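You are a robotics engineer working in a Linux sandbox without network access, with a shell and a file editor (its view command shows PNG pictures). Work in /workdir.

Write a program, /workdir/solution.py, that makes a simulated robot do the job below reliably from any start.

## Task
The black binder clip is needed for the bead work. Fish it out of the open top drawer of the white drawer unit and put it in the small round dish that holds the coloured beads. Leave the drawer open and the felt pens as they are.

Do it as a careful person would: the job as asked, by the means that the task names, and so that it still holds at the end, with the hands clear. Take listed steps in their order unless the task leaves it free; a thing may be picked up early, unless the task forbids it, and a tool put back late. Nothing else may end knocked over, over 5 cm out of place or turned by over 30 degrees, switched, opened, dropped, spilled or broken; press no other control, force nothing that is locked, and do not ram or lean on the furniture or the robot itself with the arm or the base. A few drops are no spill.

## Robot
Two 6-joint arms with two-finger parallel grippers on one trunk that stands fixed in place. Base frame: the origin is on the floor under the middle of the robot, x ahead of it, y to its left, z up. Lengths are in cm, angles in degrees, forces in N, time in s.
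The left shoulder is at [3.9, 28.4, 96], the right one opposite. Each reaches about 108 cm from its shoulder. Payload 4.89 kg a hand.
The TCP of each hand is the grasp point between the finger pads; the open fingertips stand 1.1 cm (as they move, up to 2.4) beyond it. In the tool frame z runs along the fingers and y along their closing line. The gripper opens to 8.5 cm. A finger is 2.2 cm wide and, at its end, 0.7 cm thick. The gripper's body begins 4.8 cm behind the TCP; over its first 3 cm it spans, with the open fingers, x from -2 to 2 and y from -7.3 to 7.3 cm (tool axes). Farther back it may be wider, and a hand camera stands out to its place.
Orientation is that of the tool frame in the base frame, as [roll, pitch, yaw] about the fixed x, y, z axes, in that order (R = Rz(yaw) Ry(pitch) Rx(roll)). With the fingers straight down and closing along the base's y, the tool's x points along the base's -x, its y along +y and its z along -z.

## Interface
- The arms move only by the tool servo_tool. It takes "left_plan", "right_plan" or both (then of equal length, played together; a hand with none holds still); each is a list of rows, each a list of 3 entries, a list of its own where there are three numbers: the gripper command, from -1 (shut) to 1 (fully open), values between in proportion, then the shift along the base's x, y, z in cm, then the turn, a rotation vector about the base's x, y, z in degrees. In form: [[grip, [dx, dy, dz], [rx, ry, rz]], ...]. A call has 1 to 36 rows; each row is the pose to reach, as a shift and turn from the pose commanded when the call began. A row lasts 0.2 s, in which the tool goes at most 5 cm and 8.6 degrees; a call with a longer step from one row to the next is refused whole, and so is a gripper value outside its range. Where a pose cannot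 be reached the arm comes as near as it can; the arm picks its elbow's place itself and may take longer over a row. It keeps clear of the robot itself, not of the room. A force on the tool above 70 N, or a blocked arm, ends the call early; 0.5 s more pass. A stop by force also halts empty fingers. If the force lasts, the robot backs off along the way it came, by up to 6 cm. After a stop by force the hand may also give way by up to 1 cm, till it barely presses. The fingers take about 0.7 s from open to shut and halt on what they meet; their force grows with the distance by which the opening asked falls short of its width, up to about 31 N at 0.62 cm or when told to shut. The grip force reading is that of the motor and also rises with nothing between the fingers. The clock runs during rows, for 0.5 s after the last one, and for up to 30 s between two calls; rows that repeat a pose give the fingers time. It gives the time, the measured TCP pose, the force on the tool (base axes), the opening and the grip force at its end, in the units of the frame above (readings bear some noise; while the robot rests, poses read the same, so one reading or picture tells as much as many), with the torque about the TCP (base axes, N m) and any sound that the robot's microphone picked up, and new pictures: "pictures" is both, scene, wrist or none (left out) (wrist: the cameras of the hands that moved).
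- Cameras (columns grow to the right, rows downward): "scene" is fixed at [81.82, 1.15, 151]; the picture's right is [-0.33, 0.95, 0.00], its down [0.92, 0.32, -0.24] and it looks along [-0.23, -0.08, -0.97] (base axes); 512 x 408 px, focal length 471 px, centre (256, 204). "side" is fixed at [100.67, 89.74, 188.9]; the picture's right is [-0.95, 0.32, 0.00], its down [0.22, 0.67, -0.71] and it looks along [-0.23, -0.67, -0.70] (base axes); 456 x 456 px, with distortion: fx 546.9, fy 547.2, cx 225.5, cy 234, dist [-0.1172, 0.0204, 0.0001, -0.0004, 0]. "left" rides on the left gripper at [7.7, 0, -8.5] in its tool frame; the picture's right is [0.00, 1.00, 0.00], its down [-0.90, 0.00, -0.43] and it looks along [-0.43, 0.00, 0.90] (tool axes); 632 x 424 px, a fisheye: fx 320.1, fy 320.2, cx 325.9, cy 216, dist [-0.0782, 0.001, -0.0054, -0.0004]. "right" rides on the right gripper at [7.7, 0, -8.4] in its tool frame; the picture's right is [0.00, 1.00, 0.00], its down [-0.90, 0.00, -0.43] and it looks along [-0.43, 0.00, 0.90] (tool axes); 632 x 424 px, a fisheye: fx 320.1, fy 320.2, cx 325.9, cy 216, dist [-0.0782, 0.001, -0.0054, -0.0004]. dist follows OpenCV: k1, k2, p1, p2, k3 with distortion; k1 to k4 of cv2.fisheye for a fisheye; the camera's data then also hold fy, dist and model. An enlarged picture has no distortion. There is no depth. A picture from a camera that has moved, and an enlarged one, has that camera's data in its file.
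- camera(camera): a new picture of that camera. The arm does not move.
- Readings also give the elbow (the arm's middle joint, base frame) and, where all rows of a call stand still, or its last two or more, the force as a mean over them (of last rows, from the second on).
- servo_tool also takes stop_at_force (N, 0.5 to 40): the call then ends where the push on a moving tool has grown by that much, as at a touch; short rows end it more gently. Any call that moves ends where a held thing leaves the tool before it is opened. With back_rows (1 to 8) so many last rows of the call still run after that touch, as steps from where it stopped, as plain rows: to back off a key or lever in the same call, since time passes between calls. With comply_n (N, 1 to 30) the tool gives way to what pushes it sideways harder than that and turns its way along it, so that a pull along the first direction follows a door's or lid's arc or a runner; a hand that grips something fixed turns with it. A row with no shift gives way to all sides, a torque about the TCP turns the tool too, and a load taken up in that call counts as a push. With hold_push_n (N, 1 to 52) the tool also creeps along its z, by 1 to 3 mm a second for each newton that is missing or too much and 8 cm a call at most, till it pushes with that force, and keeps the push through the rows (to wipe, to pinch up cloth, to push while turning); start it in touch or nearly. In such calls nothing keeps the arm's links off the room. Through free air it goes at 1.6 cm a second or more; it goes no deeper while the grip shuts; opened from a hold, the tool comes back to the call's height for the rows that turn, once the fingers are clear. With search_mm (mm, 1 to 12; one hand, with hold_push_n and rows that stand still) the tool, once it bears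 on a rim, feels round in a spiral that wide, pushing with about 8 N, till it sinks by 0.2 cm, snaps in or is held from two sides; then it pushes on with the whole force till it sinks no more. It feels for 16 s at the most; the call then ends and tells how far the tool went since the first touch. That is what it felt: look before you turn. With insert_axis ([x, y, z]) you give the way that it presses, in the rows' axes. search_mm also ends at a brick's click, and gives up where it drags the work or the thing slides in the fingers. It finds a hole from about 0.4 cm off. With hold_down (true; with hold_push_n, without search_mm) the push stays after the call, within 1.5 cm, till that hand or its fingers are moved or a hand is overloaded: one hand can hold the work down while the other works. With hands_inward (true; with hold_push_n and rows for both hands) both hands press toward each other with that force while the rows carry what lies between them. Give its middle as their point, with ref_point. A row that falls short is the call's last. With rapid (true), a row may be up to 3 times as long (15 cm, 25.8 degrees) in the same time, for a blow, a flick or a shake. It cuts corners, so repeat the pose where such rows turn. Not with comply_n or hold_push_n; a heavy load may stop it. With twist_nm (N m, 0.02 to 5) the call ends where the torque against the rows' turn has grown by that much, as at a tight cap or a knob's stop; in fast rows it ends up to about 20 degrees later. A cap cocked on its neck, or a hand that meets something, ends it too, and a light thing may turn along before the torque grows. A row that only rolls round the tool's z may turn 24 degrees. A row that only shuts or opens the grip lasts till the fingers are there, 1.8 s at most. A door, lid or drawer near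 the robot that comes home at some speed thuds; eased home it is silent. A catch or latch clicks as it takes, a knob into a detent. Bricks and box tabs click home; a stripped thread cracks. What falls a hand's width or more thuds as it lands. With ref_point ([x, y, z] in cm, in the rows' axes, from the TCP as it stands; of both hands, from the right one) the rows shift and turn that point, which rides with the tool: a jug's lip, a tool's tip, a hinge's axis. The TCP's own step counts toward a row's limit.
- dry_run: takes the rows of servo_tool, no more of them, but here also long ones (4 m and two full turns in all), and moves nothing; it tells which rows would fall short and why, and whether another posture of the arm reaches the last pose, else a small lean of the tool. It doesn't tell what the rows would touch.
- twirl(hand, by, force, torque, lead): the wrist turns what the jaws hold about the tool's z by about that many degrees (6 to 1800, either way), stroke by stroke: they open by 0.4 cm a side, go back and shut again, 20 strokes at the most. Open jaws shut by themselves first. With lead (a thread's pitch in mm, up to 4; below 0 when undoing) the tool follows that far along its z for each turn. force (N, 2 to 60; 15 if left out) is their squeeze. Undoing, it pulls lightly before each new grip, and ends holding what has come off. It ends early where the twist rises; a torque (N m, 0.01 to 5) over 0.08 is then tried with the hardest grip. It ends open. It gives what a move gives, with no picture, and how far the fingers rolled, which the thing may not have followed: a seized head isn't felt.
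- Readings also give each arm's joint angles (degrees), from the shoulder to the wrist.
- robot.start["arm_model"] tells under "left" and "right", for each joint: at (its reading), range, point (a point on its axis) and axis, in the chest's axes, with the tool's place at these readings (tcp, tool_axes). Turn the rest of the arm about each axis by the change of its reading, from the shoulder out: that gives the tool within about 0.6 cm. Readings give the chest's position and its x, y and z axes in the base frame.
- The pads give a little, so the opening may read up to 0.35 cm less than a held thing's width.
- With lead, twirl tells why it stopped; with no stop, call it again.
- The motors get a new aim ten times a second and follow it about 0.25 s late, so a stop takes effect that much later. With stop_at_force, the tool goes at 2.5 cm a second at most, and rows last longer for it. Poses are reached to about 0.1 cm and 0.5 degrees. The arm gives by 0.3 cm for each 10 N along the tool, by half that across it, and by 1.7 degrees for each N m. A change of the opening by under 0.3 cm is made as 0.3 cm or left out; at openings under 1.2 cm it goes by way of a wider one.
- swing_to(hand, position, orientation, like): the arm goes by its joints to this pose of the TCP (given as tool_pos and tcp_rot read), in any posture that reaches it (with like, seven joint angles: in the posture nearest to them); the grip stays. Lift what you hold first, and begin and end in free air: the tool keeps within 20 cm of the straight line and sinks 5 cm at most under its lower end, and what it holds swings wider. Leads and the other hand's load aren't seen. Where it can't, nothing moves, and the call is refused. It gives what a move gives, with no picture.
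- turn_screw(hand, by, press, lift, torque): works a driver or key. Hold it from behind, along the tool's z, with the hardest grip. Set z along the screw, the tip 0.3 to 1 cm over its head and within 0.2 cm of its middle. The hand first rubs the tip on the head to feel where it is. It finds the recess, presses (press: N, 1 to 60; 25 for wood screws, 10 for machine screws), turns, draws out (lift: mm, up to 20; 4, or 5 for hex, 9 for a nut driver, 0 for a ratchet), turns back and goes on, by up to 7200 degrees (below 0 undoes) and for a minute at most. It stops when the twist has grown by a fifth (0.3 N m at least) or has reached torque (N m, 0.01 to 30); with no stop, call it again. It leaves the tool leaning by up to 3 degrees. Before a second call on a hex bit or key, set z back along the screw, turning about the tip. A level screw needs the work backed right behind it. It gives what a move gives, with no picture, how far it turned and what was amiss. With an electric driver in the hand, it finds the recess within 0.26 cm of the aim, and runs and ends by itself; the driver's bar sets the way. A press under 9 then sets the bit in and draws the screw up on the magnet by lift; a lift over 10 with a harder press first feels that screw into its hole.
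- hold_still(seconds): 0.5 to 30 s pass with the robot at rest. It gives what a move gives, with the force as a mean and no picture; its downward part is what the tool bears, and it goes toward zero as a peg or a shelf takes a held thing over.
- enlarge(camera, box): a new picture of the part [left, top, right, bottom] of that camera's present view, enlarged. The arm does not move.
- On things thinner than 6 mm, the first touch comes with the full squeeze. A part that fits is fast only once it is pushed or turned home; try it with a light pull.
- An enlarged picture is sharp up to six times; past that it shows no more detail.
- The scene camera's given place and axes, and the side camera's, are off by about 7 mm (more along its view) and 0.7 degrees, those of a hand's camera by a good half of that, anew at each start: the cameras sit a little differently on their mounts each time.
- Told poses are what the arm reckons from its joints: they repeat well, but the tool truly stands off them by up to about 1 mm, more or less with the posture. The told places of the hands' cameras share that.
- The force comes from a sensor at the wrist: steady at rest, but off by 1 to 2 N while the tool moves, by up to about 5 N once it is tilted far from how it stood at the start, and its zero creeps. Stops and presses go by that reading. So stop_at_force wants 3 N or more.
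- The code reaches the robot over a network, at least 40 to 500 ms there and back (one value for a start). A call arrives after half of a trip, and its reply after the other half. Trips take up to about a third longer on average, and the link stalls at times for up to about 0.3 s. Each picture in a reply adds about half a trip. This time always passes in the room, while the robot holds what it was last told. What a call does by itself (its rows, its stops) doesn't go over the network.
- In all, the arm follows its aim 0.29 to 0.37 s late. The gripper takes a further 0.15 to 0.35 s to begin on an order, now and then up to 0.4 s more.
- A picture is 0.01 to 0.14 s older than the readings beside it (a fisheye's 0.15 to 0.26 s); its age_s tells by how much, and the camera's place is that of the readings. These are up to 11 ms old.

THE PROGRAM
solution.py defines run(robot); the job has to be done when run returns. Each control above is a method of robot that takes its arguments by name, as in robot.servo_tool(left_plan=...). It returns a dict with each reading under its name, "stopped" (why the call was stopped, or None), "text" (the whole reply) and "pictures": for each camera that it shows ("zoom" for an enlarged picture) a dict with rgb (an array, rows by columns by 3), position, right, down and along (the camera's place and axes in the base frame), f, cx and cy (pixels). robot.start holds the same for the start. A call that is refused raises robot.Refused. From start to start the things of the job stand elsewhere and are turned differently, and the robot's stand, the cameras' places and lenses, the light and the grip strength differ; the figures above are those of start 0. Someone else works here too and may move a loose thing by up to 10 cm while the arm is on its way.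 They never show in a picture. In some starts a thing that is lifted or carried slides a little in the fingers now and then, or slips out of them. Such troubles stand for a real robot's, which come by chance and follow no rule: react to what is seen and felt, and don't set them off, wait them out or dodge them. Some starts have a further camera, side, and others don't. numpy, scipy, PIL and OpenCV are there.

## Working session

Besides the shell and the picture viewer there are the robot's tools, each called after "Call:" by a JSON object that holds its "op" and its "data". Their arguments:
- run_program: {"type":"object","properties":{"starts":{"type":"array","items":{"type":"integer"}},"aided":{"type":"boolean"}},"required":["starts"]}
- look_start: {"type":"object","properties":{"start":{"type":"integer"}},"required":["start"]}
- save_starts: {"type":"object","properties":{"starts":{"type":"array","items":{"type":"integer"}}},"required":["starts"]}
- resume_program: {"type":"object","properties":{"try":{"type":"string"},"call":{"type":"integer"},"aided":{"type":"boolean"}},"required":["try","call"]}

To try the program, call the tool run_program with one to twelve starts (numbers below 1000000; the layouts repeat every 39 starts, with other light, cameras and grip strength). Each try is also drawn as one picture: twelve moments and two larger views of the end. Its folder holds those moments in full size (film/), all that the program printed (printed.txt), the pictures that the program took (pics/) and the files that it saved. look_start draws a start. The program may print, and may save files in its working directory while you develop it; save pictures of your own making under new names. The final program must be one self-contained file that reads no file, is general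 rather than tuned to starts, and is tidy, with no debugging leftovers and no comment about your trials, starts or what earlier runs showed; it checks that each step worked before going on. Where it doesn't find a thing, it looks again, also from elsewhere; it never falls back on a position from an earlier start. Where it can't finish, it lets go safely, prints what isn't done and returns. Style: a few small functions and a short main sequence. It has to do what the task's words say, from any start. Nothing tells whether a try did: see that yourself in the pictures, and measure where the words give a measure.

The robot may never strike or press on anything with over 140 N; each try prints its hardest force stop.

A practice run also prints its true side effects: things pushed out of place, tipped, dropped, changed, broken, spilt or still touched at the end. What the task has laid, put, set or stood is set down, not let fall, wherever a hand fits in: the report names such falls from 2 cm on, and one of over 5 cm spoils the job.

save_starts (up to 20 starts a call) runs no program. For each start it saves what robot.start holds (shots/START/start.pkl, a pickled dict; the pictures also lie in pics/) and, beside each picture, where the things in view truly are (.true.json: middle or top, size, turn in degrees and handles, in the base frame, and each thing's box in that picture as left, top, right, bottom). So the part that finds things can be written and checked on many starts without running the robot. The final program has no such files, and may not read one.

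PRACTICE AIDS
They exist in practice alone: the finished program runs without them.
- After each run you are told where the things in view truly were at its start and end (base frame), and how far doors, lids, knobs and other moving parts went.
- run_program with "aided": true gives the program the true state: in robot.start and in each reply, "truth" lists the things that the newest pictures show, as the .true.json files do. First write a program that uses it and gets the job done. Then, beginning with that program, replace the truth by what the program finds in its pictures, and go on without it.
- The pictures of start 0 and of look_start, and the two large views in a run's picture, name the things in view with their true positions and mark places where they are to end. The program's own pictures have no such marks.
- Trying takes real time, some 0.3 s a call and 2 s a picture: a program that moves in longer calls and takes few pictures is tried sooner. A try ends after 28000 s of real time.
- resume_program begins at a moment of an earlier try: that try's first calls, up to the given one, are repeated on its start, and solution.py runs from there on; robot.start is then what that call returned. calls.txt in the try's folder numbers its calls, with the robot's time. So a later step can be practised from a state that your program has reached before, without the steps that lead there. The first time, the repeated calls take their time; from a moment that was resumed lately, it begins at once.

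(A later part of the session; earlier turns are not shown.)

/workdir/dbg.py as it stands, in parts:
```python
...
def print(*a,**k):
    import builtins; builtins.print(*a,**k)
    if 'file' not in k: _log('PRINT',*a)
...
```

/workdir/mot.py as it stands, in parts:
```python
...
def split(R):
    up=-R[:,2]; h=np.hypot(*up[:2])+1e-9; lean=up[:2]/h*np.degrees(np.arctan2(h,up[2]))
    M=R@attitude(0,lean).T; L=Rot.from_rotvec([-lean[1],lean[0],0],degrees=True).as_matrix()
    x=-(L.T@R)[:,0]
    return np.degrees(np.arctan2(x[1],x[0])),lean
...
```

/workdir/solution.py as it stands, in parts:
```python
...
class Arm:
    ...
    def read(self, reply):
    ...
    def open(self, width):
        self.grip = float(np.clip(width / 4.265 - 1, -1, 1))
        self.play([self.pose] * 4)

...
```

Call:
{"op": "run_program", "data": {"starts": [451,452,453,454,455,456,457,458,459,460,461,462]}}

```text
start 451: the program ran to its end; ended at 70 s after 55 calls; force stops 0; side effects: none; picture: runs/038_start451/film.png
truly, at the start (base frame, cm): binder clip middle [70.1, -13.1, 49.9], turned 37.0 degrees; bead dish top [85.8, -6.4, 60.4], turned -36.0 degrees; eraser middle [90.0, 39.0, 75.6], turned -60.0 degrees
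truly, at the end (base frame, cm): binder clip middle [85.9, -6.4, 62.3], turned 33.0 degrees; bead dish top [85.8, -6.4, 60.4], turned -36.0 degrees; wooden bead middle [87.0, -7.3, 61.0], turned -36.0 degrees; bead dish middle [85.8, -6.4, 61.6], turned -36.0 degrees; wooden bead middle [85.3, -7.9, 61.0], turned -36.0 degrees; wooden bead middle [87.1, -5.5, 61.0], turned -36.0 degrees; wooden bead middle [84.3, -6.4, 61.0], turned -36.0 degrees; wooden bead middle [85.3, -4.9, 61.0], turned -36.0 degrees; cover of the winter sticker book middle [98.0, 9.0, 61.0], turned to -0.0 degrees (shut 0.0, open 183.0); winter sticker book middle [98.0, 9.0, 60.5], turned -86.0 degrees; top drawer unit drawer middle [70.8, 0.0, 50.3], slid to 30.0 (shut 0.0, open 45.5); white washi tape middle [122.0, -2.0, 60.7], turned -50.0 degrees; brown washi tape middle [124.0, -9.0, 60.7], turned -31.0 degrees; brown felt pen cap middle [69.9, 0.5, 49.5], turned -170.0 degrees; teal felt pen cap middle [66.9, 0.5, 49.5], turned -170.0 degrees; brown felt pen middle [69.8, 5.3, 49.5], turned -168.0 degrees
truly, parts that move: top drawer unit drawer slides from 0 (shut) to 455 (open) mm: 300 at the start, 300 to 300 on the way, 300 at the end; cover of the winter sticker book turns from 0 (shut) to 183 (open) degrees: -0 at the start, -0 to -0 on the way, -0 at the end

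start 452: the program ran to its end; ended at 75 s after 55 calls; force stops 0; side effects: none; picture: runs/038_start452/film.png
truly, at the start (base frame, cm): binder clip middle [71.1, 8.7, 49.9], turned 48.0 degrees; bead dish top [80.4, -15.1, 60.4], turned 24.0 degrees; eraser middle [85.0, 39.0, 75.6], turned -60.0 degrees; sticky notes middle [96.0, 38.0, 75.5], turned -82.0 degrees; cover of the winter sticker book middle [93.0, 9.0, 61.0], turned to -0.0 degrees (shut 0.0, open 183.0); winter sticker book middle [93.0, 9.0, 60.5], turned -86.0 degrees; wooden bead middle [79.6, -16.5, 61.0], turned 24.0 degrees; wooden bead middle [78.9, -14.8, 61.0], turned 24.0 degrees; bead dish middle [80.4, -15.1, 61.6], turned 24.0 degrees; wooden bead middle [81.4, -16.3, 61.0], turned 24.0 degrees; planner cover middle [90.0, 53.4, 76.6], turned to -0.0 degrees (shut 0.0, open 178.0); wooden bead middle [80.2, -13.6, 61.0], turned 24.0 degrees; wooden bead middle [81.8, -14.5, 61.0], turned 24.0 degrees; disc-bound planner middle [90.0, 54.3, 76.0], turned -90.0 degrees; brown felt pen middle [64.8, 5.3, 49.5], turned -168.0 degrees; teal felt pen middle [61.8, 5.3, 49.5], turned -168.0 degrees
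truly, at the end (base frame, cm): binder clip middle [80.4, -14.7, 62.3], turned 0.0 degrees; bead dish top [80.4, -15.1, 60.4], turned 24.0 degrees; wooden bead middle [81.4, -16.3, 61.0], turned 24.0 degrees; wooden bead middle [81.8, -14.5, 61.0], turned 24.0 degrees; bead dish middle [80.4, -15.1, 61.6], turned 24.0 degrees; wooden bead middle [79.6, -16.5, 61.0], turned 24.0 degrees; wooden bead middle [80.2, -13.6, 61.0], turned 24.0 degrees; wooden bead middle [78.9, -14.8, 61.0], turned 24.0 degrees; cover of the winter sticker book middle [93.0, 9.0, 61.0], turned to -0.0 degrees (shut 0.0, open 183.0); winter sticker book middle [93.0, 9.0, 60.5], turned -86.0 degrees; brown washi tape middle [119.0, -9.0, 60.7], turned -31.0 degrees; white washi tape middle [117.0, -2.0, 60.7], turned -50.0 degrees; top drawer unit drawer middle [65.8, 0.0, 50.3], slid to 30.0 (shut 0.0, open 45.5); orange washi tape middle [119.0, 5.0, 60.7], turned -43.0 degrees; brown felt pen cap middle [64.9, 0.5, 49.5], turned -170.0 degrees; scrap of backing paper middle [71.0, 67.0, 75.1], its own corners [[69.4, 69.5, 75.2], [68.1, 67.7, 75.2], [72.6, 64.5, 75.3], [73.9, 66.3, 75.3]], 100% lying open
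truly, parts that move: cover of the winter sticker book turns from 0 (shut) to 183 (open) degrees: -0 at the start, -0 to -0 on the way, -0 at the end; planner cover turns from 0 (shut) to 178 (open) degrees: -0 at the start, -0 to -0 on the way, -0 at the end; top drawer unit drawer slides from 0 (shut) to 455 (open) mm: 300 at the start, 300 to 300 on the way, 300 at the end

start 453: the program ran to its end; ended at 87 s after 60 calls; force stops 0; side effects: none; picture: runs/038_start453/film.png
truly, at the start (base frame, cm): binder clip middle [57.5, -4.6, 49.9], turned -63.0 degrees; bead dish top [87.0, -4.6, 60.4], turned -115.0 degrees; eraser middle [90.0, 44.0, 75.6], turned -60.0 degrees; wooden bead middle [86.4, -6.0, 61.0], turned -115.0 degrees; wooden bead middle [85.5, -4.4, 61.0], turned -115.0 degrees; wooden bead middle [88.1, -5.7, 61.0], turned -115.0 degrees; bead dish middle [87.0, -4.6, 61.6], turned -115.0 degrees; sticky notes middle [101.0, 43.0, 75.5], turned -82.0 degrees; wooden bead middle [86.7, -3.1, 61.0], turned -115.0 degrees; wooden bead middle [88.3, -3.9, 61.0], turned -115.0 degrees; teal felt pen middle [66.8, 10.3, 49.5], turned -168.0 degrees; purple felt pen middle [63.8, 10.3, 49.5], turned -168.0 degrees; brown felt pen middle [69.8, 10.3, 49.5], turned -168.0 degrees; planner cover middle [95.0, 58.4, 76.6], turned to -0.0 degrees (shut 0.0, open 178.0); orange felt pen middle [60.8, 10.3, 49.5], turned -168.0 degrees; pink felt pen middle [57.8, 10.3, 49.5], turned -168.0 degrees
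truly, at the end (base frame, cm): binder clip middle [87.0, -4.4, 62.3], turned 15.0 degrees; bead dish top [87.0, -4.6, 60.4], turned -115.0 degrees; wooden bead middle [88.1, -5.7, 61.0], turned -115.0 degrees; bead dish middle [87.0, -4.6, 61.6], turned -115.0 degrees; wooden bead middle [88.3, -3.9, 61.0], turned -115.0 degrees; wooden bead middle [86.4, -6.0, 61.0], turned -115.0 degrees; wooden bead middle [86.7, -3.1, 61.0], turned -115.0 degrees; wooden bead middle [85.5, -4.4, 61.0], turned -115.0 degrees; cover of the winter sticker book middle [98.0, 14.0, 61.0], turned to -0.0 degrees (shut 0.0, open 183.0); winter sticker book middle [98.0, 14.0, 60.5], turned -86.0 degrees; white washi tape middle [122.0, 3.0, 60.7], turned -50.0 degrees; brown washi tape middle [124.0, -4.0, 60.7], turned -31.0 degrees; top drawer unit drawer middle [70.8, 5.0, 50.3], slid to 30.0 (shut 0.0, open 45.5); brown felt pen cap middle [69.9, 5.5, 49.5], turned -170.0 degrees; orange washi tape middle [124.0, 10.0, 60.7], turned -43.0 degrees; teal felt pen cap middle [66.9, 5.5, 49.5], turned -170.0 degrees
truly, parts that move: planner cover turns from 0 (shut) to 178 (open) degrees: -0 at the start, -0 to -0 on the way, -0 at the end; top drawer unit drawer slides from 0 (shut) to 455 (open) mm: 300 at the start, 300 to 300 on the way, 300 at the end; cover of the winter sticker book turns from 0 (shut) to 183 (open) degrees: -0 at the start, -0 to -0 on the way, -0 at the end

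start 454: the program ran to its end; ended at 108 s after 74 calls; force stops 0; side effects: none; picture: runs/038_start454/film.png
truly, at the start (base frame, cm): binder clip middle [64.8, -8.4, 49.9], turned -133.0 degrees; bead dish top [92.6, -3.7, 60.4], turned 134.0 degrees; orange felt pen middle [65.8, 10.3, 49.5], turned -168.0 degrees; purple felt pen middle [68.8, 10.3, 49.5], turned -168.0 degrees; pink felt pen middle [62.8, 10.3, 49.5], turned -168.0 degrees; teal felt pen middle [71.8, 10.3, 49.5], turned -168.0 degrees; brown felt pen middle [74.8, 10.3, 49.5], turned -168.0 degrees; eraser middle [95.0, 44.0, 75.6], turned -60.0 degrees; orange felt pen cap middle [65.9, 5.5, 49.5], turned -170.0 degrees; pink felt pen cap middle [62.9, 5.5, 49.5], turned -170.0 degrees; purple felt pen cap middle [68.9, 5.5, 49.5], turned -170.0 degrees; teal felt pen cap middle [71.9, 5.5, 49.5], turned -170.0 degrees; top drawer unit drawer middle [75.8, 5.0, 50.3], slid to 30.0 (shut 0.0, open 45.5); brown felt pen cap middle [74.9, 5.5, 49.5], turned -170.0 degrees; wooden bead middle [91.5, -2.6, 61.0], turned 134.0 degrees; wooden bead middle [91.2, -4.4, 61.0], turned 134.0 degrees
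truly, at the end (base frame, cm): binder clip middle [92.7, -4.1, 62.3], turned 147.0 degrees; bead dish top [92.6, -3.7, 60.4], turned 134.0 degrees; wooden bead middle [92.8, -5.3, 61.0], turned 134.0 degrees; wooden bead middle [94.1, -4.0, 61.0], turned 134.0 degrees; bead dish middle [92.6, -3.7, 61.6], turned 134.0 degrees; wooden bead middle [91.2, -4.4, 61.0], turned 134.0 degrees; wooden bead middle [93.3, -2.4, 61.0], turned 134.0 degrees; wooden bead middle [91.5, -2.6, 61.0], turned 134.0 degrees; cover of the winter sticker book middle [103.0, 14.0, 61.0], turned to -0.0 degrees (shut 0.0, open 183.0); winter sticker book middle [103.0, 14.0, 60.5], turned -86.0 degrees; white washi tape middle [127.0, 3.0, 60.7], turned -50.0 degrees; top drawer unit drawer middle [75.8, 5.0, 50.3], slid to 30.0 (shut 0.0, open 45.5); brown washi tape middle [129.0, -4.0, 60.7], turned -31.0 degrees; brown felt pen cap middle [74.9, 5.5, 49.5], turned -170.0 degrees; teal felt pen cap middle [71.9, 5.5, 49.5], turned -170.0 degrees; brown felt pen middle [74.8, 10.3, 49.5], turned -168.0 degrees
truly, parts that move: top drawer unit drawer slides from 0 (shut) to 455 (open) mm: 300 at the start, 300 to 300 on the way, 300 at the end; cover of the winter sticker book turns from 0 (shut) to 183 (open) degrees: -0 at the start, -0 to -0 on the way, -0 at the end
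Setback: the fingers did not get hold of the clip.

start 455: the program ran to its end; ended at 88 s after 60 calls; force stops 0; side effects: none; picture: runs/038_start455/film.png
truly, at the start (base frame, cm): binder clip middle [59.5, -2.3, 49.9], turned -59.0 degrees; bead dish top [84.6, -4.1, 60.4], turned 93.0 degrees; orange felt pen middle [60.8, 10.3, 49.5], turned -168.0 degrees; pink felt pen middle [57.8, 10.3, 49.5], turned -168.0 degrees; purple felt pen middle [63.8, 10.3, 49.5], turned -168.0 degrees; teal felt pen middle [66.8, 10.3, 49.5], turned -168.0 degrees; pink felt pen cap middle [57.9, 5.5, 49.5], turned -170.0 degrees; orange felt pen cap middle [60.9, 5.5, 49.5], turned -170.0 degrees; brown felt pen middle [69.8, 10.3, 49.5], turned -168.0 degrees; purple felt pen cap middle [63.9, 5.5, 49.5], turned -170.0 degrees; teal felt pen cap middle [66.9, 5.5, 49.5], turned -170.0 degrees; top drawer unit drawer middle [70.8, 5.0, 50.3], slid to 30.0 (shut 0.0, open 45.5); brown felt pen cap middle [69.9, 5.5, 49.5], turned -170.0 degrees; wooden bead middle [83.1, -3.7, 61.0], turned 93.0 degrees; wooden bead middle [84.5, -2.6, 61.0], turned 93.0 degrees; bead dish middle [84.6, -4.1, 61.6], turned 93.0 degrees
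truly, at the end (base frame, cm): binder clip middle [84.8, -3.9, 62.3], turned -4.0 degrees; bead dish top [84.6, -4.1, 60.4], turned 93.0 degrees; wooden bead middle [85.6, -5.3, 61.0], turned 93.0 degrees; wooden bead middle [86.0, -3.6, 61.0], turned 93.0 degrees; bead dish middle [84.6, -4.1, 61.6], turned 93.0 degrees; wooden bead middle [83.8, -5.4, 61.0], turned 93.0 degrees; wooden bead middle [84.5, -2.6, 61.0], turned 93.0 degrees; wooden bead middle [83.1, -3.7, 61.0], turned 93.0 degrees; cover of the winter sticker book middle [98.0, 14.0, 61.0], turned to -0.0 degrees (shut 0.0, open 183.0); winter sticker book middle [98.0, 14.0, 60.5], turned -86.0 degrees; top drawer unit drawer middle [70.8, 5.0, 50.3], slid to 30.0 (shut 0.0, open 45.5); brown felt pen cap middle [69.9, 5.5, 49.5], turned -170.0 degrees; white washi tape middle [122.0, 3.0, 60.7], turned -50.0 degrees; brown washi tape middle [124.0, -4.0, 60.7], turned -31.0 degrees; teal felt pen cap middle [66.9, 5.5, 49.5], turned -170.0 degrees; brown felt pen middle [69.8, 10.3, 49.5], turned -168.0 degrees
truly, parts that move: top drawer unit drawer slides from 0 (shut) to 455 (open) mm: 300 at the start, 300 to 300 on the way, 300 at the end; cover of the winter sticker book turns from 0 (shut) to 183 (open) degrees: -0 at the start, -0 to -0 on the way, -0 at the end

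start 456: the program ran to its end; ended at 72 s after 53 calls; force stops 0; side effects: none; picture: runs/038_start456/film.png
truly, at the start (base frame, cm): binder clip middle [58.9, -3.5, 49.9], turned -147.0 degrees; bead dish top [83.7, -8.1, 60.4], turned -85.0 degrees; eraser middle [90.0, 44.0, 75.6], turned -60.0 degrees; sticky notes middle [101.0, 43.0, 75.5], turned -82.0 degrees; planner cover middle [95.0, 58.4, 76.6], turned to -0.0 degrees (shut 0.0, open 178.0); disc-bound planner middle [95.0, 59.3, 76.0], turned -90.0 degrees; cover of the winter sticker book middle [98.0, 14.0, 61.0], turned to -0.0 degrees (shut 0.0, open 183.0); brown felt pen middle [69.8, 10.3, 49.5], turned -168.0 degrees; teal felt pen middle [66.8, 10.3, 49.5], turned -168.0 degrees; winter sticker book middle [98.0, 14.0, 60.5], turned -86.0 degrees; wooden bead middle [82.3, -8.7, 61.0], turned -85.0 degrees; purple felt pen middle [63.8, 10.3, 49.5], turned -168.0 degrees; wooden bead middle [83.8, -9.7, 61.0], turned -85.0 degrees; orange felt pen middle [60.8, 10.3, 49.5], turned -168.0 degrees; bead dish middle [83.7, -8.1, 61.6], turned -85.0 degrees; wooden bead middle [82.7, -6.9, 61.0], turned -85.0 degrees
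truly, at the end (base frame, cm): binder clip middle [83.6, -8.1, 62.3], turned -146.0 degrees; bead dish top [83.7, -8.1, 60.4], turned -85.0 degrees; wooden bead middle [85.2, -8.5, 61.0], turned -85.0 degrees; wooden bead middle [83.8, -9.7, 61.0], turned -85.0 degrees; bead dish middle [83.7, -8.1, 61.6], turned -85.0 degrees; wooden bead middle [84.5, -6.8, 61.0], turned -85.0 degrees; wooden bead middle [82.3, -8.7, 61.0], turned -85.0 degrees; wooden bead middle [82.7, -6.9, 61.0], turned -85.0 degrees; cover of the winter sticker book middle [98.0, 14.0, 61.0], turned to -0.0 degrees (shut 0.0, open 183.0); winter sticker book middle [98.0, 14.0, 60.5], turned -86.0 degrees; brown washi tape middle [124.0, -4.0, 60.7], turned -31.0 degrees; white washi tape middle [122.0, 3.0, 60.7], turned -50.0 degrees; top drawer unit drawer middle [70.8, 5.0, 50.3], slid to 30.0 (shut 0.0, open 45.5); brown felt pen cap middle [69.9, 5.5, 49.5], turned -170.0 degrees; orange washi tape middle [124.0, 10.0, 60.7], turned -43.0 degrees; teal felt pen cap middle [66.9, 5.5, 49.5], turned -170.0 degrees
truly, parts that move: planner cover turns from 0 (shut) to 178 (open) degrees: -0 at the start, -0 to -0 on the way, -0 at the end; cover of the winter sticker book turns from 0 (shut) to 183 (open) degrees: -0 at the start, -0 to -0 on the way, -0 at the end; top drawer unit drawer slides from 0 (shut) to 455 (open) mm: 300 at the start, 300 to 300 on the way, 300 at the end

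start 457: the program ran to its end; ended at 89 s after 69 calls; force stops 0; side effects: none; picture: runs/038_start457/film.png
truly, at the start (base frame, cm): binder clip middle [74.8, -4.2, 49.9], turned 13.0 degrees; bead dish top [94.3, -4.9, 60.4], turned 0.0 degrees; eraser middle [95.0, 44.0, 75.6], turned -60.0 degrees; orange felt pen middle [65.8, 10.3, 49.5], turned -168.0 degrees; pink felt pen middle [62.8, 10.3, 49.5], turned -168.0 degrees; purple felt pen middle [68.8, 10.3, 49.5], turned -168.0 degrees; teal felt pen middle [71.8, 10.3, 49.5], turned -168.0 degrees; brown felt pen middle [74.8, 10.3, 49.5], turned -168.0 degrees; orange felt pen cap middle [65.9, 5.5, 49.5], turned -170.0 degrees; pink felt pen cap middle [62.9, 5.5, 49.5], turned -170.0 degrees; purple felt pen cap middle [68.9, 5.5, 49.5], turned -170.0 degrees; teal felt pen cap middle [71.9, 5.5, 49.5], turned -170.0 degrees; top drawer unit drawer middle [75.8, 5.0, 50.3], slid to 30.0 (shut 0.0, open 45.5); brown felt pen cap middle [74.9, 5.5, 49.5], turned -170.0 degrees
truly, at the end (base frame, cm): binder clip middle [93.9, -4.9, 62.3], turned 12.0 degrees; bead dish top [94.3, -4.9, 60.4], turned 0.0 degrees; wooden bead middle [94.8, -6.4, 61.0], turned 0.0 degrees; wooden bead middle [95.8, -4.9, 61.0], turned 0.0 degrees; bead dish middle [94.3, -4.9, 61.6], turned 0.0 degrees; wooden bead middle [93.0, -5.8, 61.0], turned 0.0 degrees; wooden bead middle [94.8, -3.4, 61.0], turned 0.0 degrees; wooden bead middle [93.0, -4.0, 61.0], turned 0.0 degrees; cover of the winter sticker book middle [103.0, 14.0, 61.0], turned to -0.0 degrees (shut 0.0, open 183.0); winter sticker book middle [103.0, 14.0, 60.5], turned -86.0 degrees; brown washi tape middle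 [129.0, -4.0, 60.7], turned -31.0 degrees; white washi tape middle [127.0, 3.0, 60.7], turned -50.0 degrees; orange washi tape middle [129.0, 10.0, 60.7], turned -43.0 degrees; top drawer unit drawer middle [75.8, 5.0, 50.3], slid to 30.0 (shut 0.0, open 45.5); brown felt pen cap middle [74.9, 5.5, 49.5], turned -170.0 degrees; purple washi tape middle [127.0, 17.0, 60.7], turned -87.0 degrees
truly, parts that move: top drawer unit drawer slides from 0 (shut) to 455 (open) mm: 300 at the start, 300 to 300 on the way, 300 at the end; cover of the winter sticker book turns from 0 (shut) to 183 (open) degrees: -0 at the start, -0 to -0 on the way, -0 at the end
Setback: the clip is no longer where it was seen.

start 458: the program ran to its end; ended at 80 s after 60 calls; force stops 0; side effects: none; picture: runs/038_start458/film.png
truly, at the start (base frame, cm): binder clip middle [63.3, -3.6, 49.9], turned 50.0 degrees; bead dish top [82.3, 0.6, 60.4], turned 8.0 degrees; eraser middle [85.0, 44.0, 75.6], turned -60.0 degrees
truly, at the end (base frame, cm): binder clip middle [82.1, 0.9, 62.3], turned 50.0 degrees; bead dish top [82.3, 0.6, 60.4], turned 8.0 degrees; wooden bead middle [83.0, -0.8, 61.0], turned 8.0 degrees; wooden bead middle [83.8, 0.8, 61.0], turned 8.0 degrees; bead dish middle [82.3, 0.6, 61.6], turned 8.0 degrees; wooden bead middle [81.2, -0.5, 61.0], turned 8.0 degrees; wooden bead middle [82.6, 2.1, 61.0], turned 8.0 degrees; wooden bead middle [80.9, 1.3, 61.0], turned 8.0 degrees; cover of the winter sticker book middle [93.0, 14.0, 61.0], turned to -0.0 degrees (shut 0.0, open 183.0); winter sticker book middle [93.0, 14.0, 60.5], turned -86.0 degrees; white washi tape middle [117.0, 3.0, 60.7], turned -50.0 degrees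; brown washi tape middle [119.0, -4.0, 60.7], turned -31.0 degrees; top drawer unit drawer middle [65.8, 5.0, 50.3], slid to 30.0 (shut 0.0, open 45.5); brown felt pen cap middle [64.9, 5.5, 49.5], turned -170.0 degrees; orange washi tape middle [119.0, 10.0, 60.7], turned -43.0 degrees; purple washi tape middle [117.0, 17.0, 60.7], turned -87.0 degrees
truly, parts that move: top drawer unit drawer slides from 0 (shut) to 455 (open) mm: 300 at the start, 300 to 300 on the way, 300 at the end; cover of the winter sticker book turns from 0 (shut) to 183 (open) degrees: -0 at the start, -0 to -0 on the way, -0 at the end

start 459: the program ran to its end; ended at 71 s after 54 calls; force stops 0; side effects: none; picture: runs/038_start459/film.png
truly, at the start (base frame, cm): binder clip middle [77.3, 8.0, 49.9], turned -124.0 degrees; bead dish top [88.8, -1.9, 60.4], turned 28.0 degrees; eraser middle [90.0, 44.0, 75.6], turned -60.0 degrees; scrap of backing paper middle [76.0, 72.0, 75.1], its own corners [[74.4, 74.5, 75.2], [73.1, 72.7, 75.2], [77.6, 69.5, 75.3], [78.9, 71.3, 75.3]], 100% lying open; planner cover middle [95.0, 58.4, 76.6], turned to -0.0 degrees (shut 0.0, open 178.0); sticky notes middle [101.0, 43.0, 75.5], turned -82.0 degrees; disc-bound planner middle [95.0, 59.3, 76.0], turned -90.0 degrees; wooden bead middle [88.1, -3.3, 61.0], turned 28.0 degrees; scrap of backing paper middle [73.5, 76.5, 75.1], its own corners [[71.5, 78.1, 75.2], [72.4, 74.2, 75.2], [75.5, 74.9, 75.1], [74.7, 78.8, 75.1]], 100% lying open; wooden bead middle [87.3, -1.7, 61.0], turned 28.0 degrees; bead dish middle [88.8, -1.9, 61.6], turned 28.0 degrees
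truly, at the end (base frame, cm): binder clip middle [89.3, -2.0, 62.3], turned -123.0 degrees; bead dish top [88.8, -1.9, 60.4], turned 28.0 degrees; wooden bead middle [89.9, -3.0, 61.0], turned 28.0 degrees; bead dish middle [88.8, -1.9, 61.6], turned 28.0 degrees; wooden bead middle [88.1, -3.3, 61.0], turned 28.0 degrees; wooden bead middle [90.2, -1.2, 61.0], turned 28.0 degrees; wooden bead middle [87.3, -1.7, 61.0], turned 28.0 degrees; cover of the winter sticker book middle [98.0, 14.0, 61.0], turned to -0.0 degrees (shut 0.0, open 183.0); winter sticker book middle [98.0, 14.0, 60.5], turned -86.0 degrees; white washi tape middle [122.0, 3.0, 60.7], turned -50.0 degrees; brown washi tape middle [124.0, -4.0, 60.7], turned -31.0 degrees; top drawer unit drawer middle [70.8, 5.0, 50.3], slid to 30.0 (shut 0.0, open 45.5); brown felt pen cap middle [69.9, 5.5, 49.5], turned -170.0 degrees; orange washi tape middle [124.0, 10.0, 60.7], turned -43.0 degrees; teal felt pen cap middle [66.9, 5.5, 49.5], turned -170.0 degrees; brown felt pen middle [69.8, 10.3, 49.5], turned -168.0 degrees
truly, parts that move: planner cover turns from 0 (shut) to 178 (open) degrees: -0 at the start, -0 to -0 on the way, -0 at the end; top drawer unit drawer slides from 0 (shut) to 455 (open) mm: 300 at the start, 300 to 300 on the way, 300 at the end; cover of the winter sticker book turns from 0 (shut) to 183 (open) degrees: -0 at the start, -0 to -0 on the way, -0 at the end

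start 460: the program ran to its end; ended at 69 s after 54 calls; force stops 0; side effects: none; picture: runs/038_start460/film.png
truly, at the start (base frame, cm): binder clip middle [61.6, -1.5, 49.9], turned 104.0 degrees; bead dish top [72.7, -11.5, 60.4], turned -48.0 degrees; eraser middle [75.0, 39.0, 75.6], turned -60.0 degrees; sticky notes middle [86.0, 38.0, 75.5], turned -82.0 degrees; planner cover middle [80.0, 53.4, 76.6], turned to -0.0 degrees (shut 0.0, open 178.0); disc-bound planner middle [80.0, 54.3, 76.0], turned -90.0 degrees; cover of the winter sticker book middle [83.0, 9.0, 61.0], turned to -0.0 degrees (shut 0.0, open 183.0); wooden bead middle [71.9, -12.9, 61.0], turned -48.0 degrees; winter sticker book middle [83.0, 9.0, 60.5], turned -86.0 degrees; wooden bead middle [71.2, -11.2, 61.0], turned -48.0 degrees; bead dish middle [72.7, -11.5, 61.6], turned -48.0 degrees; wooden bead middle [73.7, -12.7, 61.0], turned -48.0 degrees; wooden bead middle [72.5, -10.0, 61.0], turned -48.0 degrees
truly, at the end (base frame, cm): binder clip middle [72.7, -11.4, 62.3], turned 128.0 degrees; bead dish top [72.7, -11.5, 60.4], turned -48.0 degrees; wooden bead middle [73.7, -12.7, 61.0], turned -48.0 degrees; wooden bead middle [74.2, -10.8, 61.1], turned -48.0 degrees; bead dish middle [72.7, -11.5, 61.6], turned -48.0 degrees; wooden bead middle [72.1, -12.7, 61.0], turned -48.0 degrees; wooden bead middle [72.5, -10.0, 61.0], turned -48.0 degrees; wooden bead middle [71.2, -11.2, 61.0], turned -48.0 degrees; cover of the winter sticker book middle [83.0, 9.0, 61.0], turned to -0.0 degrees (shut 0.0, open 183.0); winter sticker book middle [83.0, 9.0, 60.5], turned -86.0 degrees; brown washi tape middle [109.0, -9.0, 60.7], turned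 -31.0 degrees; white washi tape middle [107.0, -2.0, 60.7], turned -50.0 degrees; orange washi tape middle [109.0, 5.0, 60.7], turned -43.0 degrees; purple washi tape middle [107.0, 12.0, 60.7], turned -87.0 degrees; top drawer unit drawer middle [55.8, 0.0, 50.3], slid to 30.0 (shut 0.0, open 45.5); scrap of backing paper middle [61.0, 67.0, 75.1], its own corners [[59.4, 69.5, 75.2], [58.1, 67.7, 75.2], [62.6, 64.5, 75.3], [63.9, 66.3, 75.3]], 100% lying open
truly, parts that move: planner cover turns from 0 (shut) to 178 (open) degrees: -0 at the start, -0 to -0 on the way, -0 at the end; cover of the winter sticker book turns from 0 (shut) to 183 (open) degrees: -0 at the start, -0 to -0 on the way, -0 at the end; top drawer unit drawer slides from 0 (shut) to 455 (open) mm: 300 at the start, 300 to 300 on the way, 300 at the end

start 461: the program ran to its end; ended at 172 s after 109 calls; force stops 0; side effects: none; picture: runs/038_start461/film.png
truly, at the start (base frame, cm): binder clip middle [68.6, -2.2, 49.9], turned 102.0 degrees; bead dish top [84.7, -9.2, 60.4], turned 176.0 degrees; eraser middle [90.0, 44.0, 75.6], turned -60.0 degrees; orange felt pen middle [60.8, 10.3, 49.5], turned -168.0 degrees; pink felt pen middle [57.8, 10.3, 49.5], turned -168.0 degrees; purple felt pen middle [63.8, 10.3, 49.5], turned -168.0 degrees
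truly, at the end (base frame, cm): binder clip middle [84.7, -9.5, 62.3], turned 103.0 degrees; bead dish top [84.7, -9.2, 60.4], turned 176.0 degrees; wooden bead middle [83.2, -9.1, 61.0], turned 176.0 degrees; wooden bead middle [84.1, -10.7, 61.0], turned 176.0 degrees; bead dish middle [84.7, -9.2, 61.6], turned 176.0 degrees; wooden bead middle [84.3, -7.7, 61.0], turned 176.0 degrees; wooden bead middle [85.9, -10.2, 61.0], turned 176.0 degrees; top drawer unit drawer middle [70.6, 5.0, 50.3], slid to 30.17 (shut 0.0, open 45.5); brown felt pen cap middle [69.7, 5.5, 49.5], turned -170.0 degrees; teal felt pen cap middle [66.7, 5.5, 49.5], turned -170.0 degrees; purple felt pen cap middle [63.7, 5.5, 49.5], turned -170.0 degrees; orange felt pen cap middle [60.7, 5.5, 49.5], turned -170.0 degrees; pink felt pen cap middle [57.7, 5.5, 49.5], turned -170.0 degrees; brown felt pen middle [69.6, 10.3, 49.5], turned -168.0 degrees; teal felt pen middle [66.6, 10.3, 49.5], turned -168.0 degrees; purple felt pen middle [63.6, 10.3, 49.5], turned -168.0 degrees
truly, parts that move: top drawer unit drawer slides from 0 (shut) to 455 (open) mm: 300 at the start, 300 to 420.1 on the way, 301.7 at the end; cover of the winter sticker book turns from 0 (shut) to 183 (open) degrees: -0 at the start, -0 to -0 on the way, -0 at the end; middle drawer unit drawer slides from 0 (shut) to 455 (open) mm: 0 at the start, 0 to 0 on the way, 0 at the end
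Setback: the fingers did not get hold of the clip.

start 462: the program ran to its end; ended at 95 s after 55 calls; force stops 0; side effects: none; picture: runs/038_start462/film.png
truly, at the start (base frame, cm): binder clip middle [83.7, -1.0, 49.9], turned -43.0 degrees; bead dish top [93.6, -5.1, 60.4], turned -76.0 degrees; eraser middle [95.0, 44.0, 75.6], turned -60.0 degrees; purple felt pen middle [68.8, 10.3, 49.5], turned -168.0 degrees; teal felt pen middle [71.8, 10.3, 49.5], turned -168.0 degrees; orange felt pen middle [65.8, 10.3, 49.5], turned -168.0 degrees; brown felt pen middle [74.8, 10.3, 49.5], turned -168.0 degrees; pink felt pen middle [62.8, 10.3, 49.5], turned -168.0 degrees; sticky notes middle [106.0, 43.0, 75.5], turned -82.0 degrees; top drawer unit drawer middle [75.8, 5.0, 50.3], slid to 30.0 (shut 0.0, open 45.5); purple felt pen cap middle [68.9, 5.5, 49.5], turned -170.0 degrees; teal felt pen cap middle [71.9, 5.5, 49.5], turned -170.0 degrees; orange felt pen cap middle [65.9, 5.5, 49.5], turned -170.0 degrees; brown felt pen cap middle [74.9, 5.5, 49.5], turned -170.0 degrees; pink felt pen cap middle [62.9, 5.5, 49.5], turned -170.0 degrees; cover of the winter sticker book middle [103.0, 14.0, 61.0], turned to -0.0 degrees (shut 0.0, open 183.0)
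truly, at the end (base frame, cm): binder clip middle [94.1, -5.3, 62.3], turned -55.0 degrees; bead dish top [93.6, -5.1, 60.4], turned -76.0 degrees; wooden bead middle [94.0, -6.6, 61.0], turned -76.0 degrees; wooden bead middle [95.1, -5.3, 61.0], turned -77.0 degrees; bead dish middle [93.6, -5.1, 61.6], turned -76.0 degrees; wooden bead middle [92.3, -6.0, 61.0], turned -76.0 degrees; wooden bead middle [94.2, -3.7, 61.0], turned -76.0 degrees; wooden bead middle [92.4, -4.1, 61.0], turned -76.0 degrees; cover of the winter sticker book middle [103.0, 14.0, 61.0], turned to -0.0 degrees (shut 0.0, open 183.0); winter sticker book middle [103.0, 14.0, 60.5], turned -86.0 degrees; brown washi tape middle [129.0, -4.0, 60.7], turned -31.0 degrees; white washi tape middle [127.0, 3.0, 60.7], turned -50.0 degrees; top drawer unit drawer middle [75.8, 5.0, 50.3], slid to 30.0 (shut 0.0, open 45.5); brown felt pen cap middle [74.9, 5.5, 49.5], turned -170.0 degrees; teal felt pen cap middle [71.9, 5.5, 49.5], turned -170.0 degrees; orange washi tape middle [129.0, 10.0, 60.7], turned -43.0 degrees
truly, parts that move: top drawer unit drawer slides from 0 (shut) to 455 (open) mm: 300 at the start, 300 to 300 on the way, 300 at the end; cover of the winter sticker book turns from 0 (shut) to 183 (open) degrees: -0 at the start, -0 to -0 on the way, -0 at the end
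```

```bash
cd /workdir; cmp solution.py sol_v11.py && cmp solution.py runs/038_start462/solution.py && echo same; rm -f m.png; python - <<'E'
import glob,cv2,numpy as np,ast,re
ims=[]
for d in sorted(glob.glob('runs/038_*')):
    z=sorted(glob.glob(d+'/pics/*zoom*.png'))[-3]; f=sorted(glob.glob(d+'/film/*.png'))
    a=cv2.resize(cv2.imread(z),(230,230)); b=cv2.resize(cv2.imread(d+'/film.png')[400:600,994:1246],(290,230))
    cv2.putText(a,d[-3:],(4,20),0,0.7,(0,0,255),2); ims.append(np.hstack([a,b]))
cv2.imwrite('m.png',np.vstack([np.hstack(ims[i:i+3]) for i in range(0,12,3)]))
s=open('solution.py').read(); t=ast.parse(s)
names=[n.name for n in ast.walk(t) if isinstance(n,(ast.FunctionDef,ast.ClassDef))]+[x.id for n in t.body if isinstance(n,ast.Assign) for g in n.targets for x in ast.walk(g) if isinstance(x,ast.Name)]
print('unused:',[n for n in names if len(re.findall(r'\b'+n+r'\b',s))<2]); print('leftovers:',re.findall(r'truth|pickle|imwrite|dbg|[^.\w]open\((?!self)',s), max(map(len,s.split('\n'))))
E
```

```text
same
unused: ['run']
leftovers: [] 118
```

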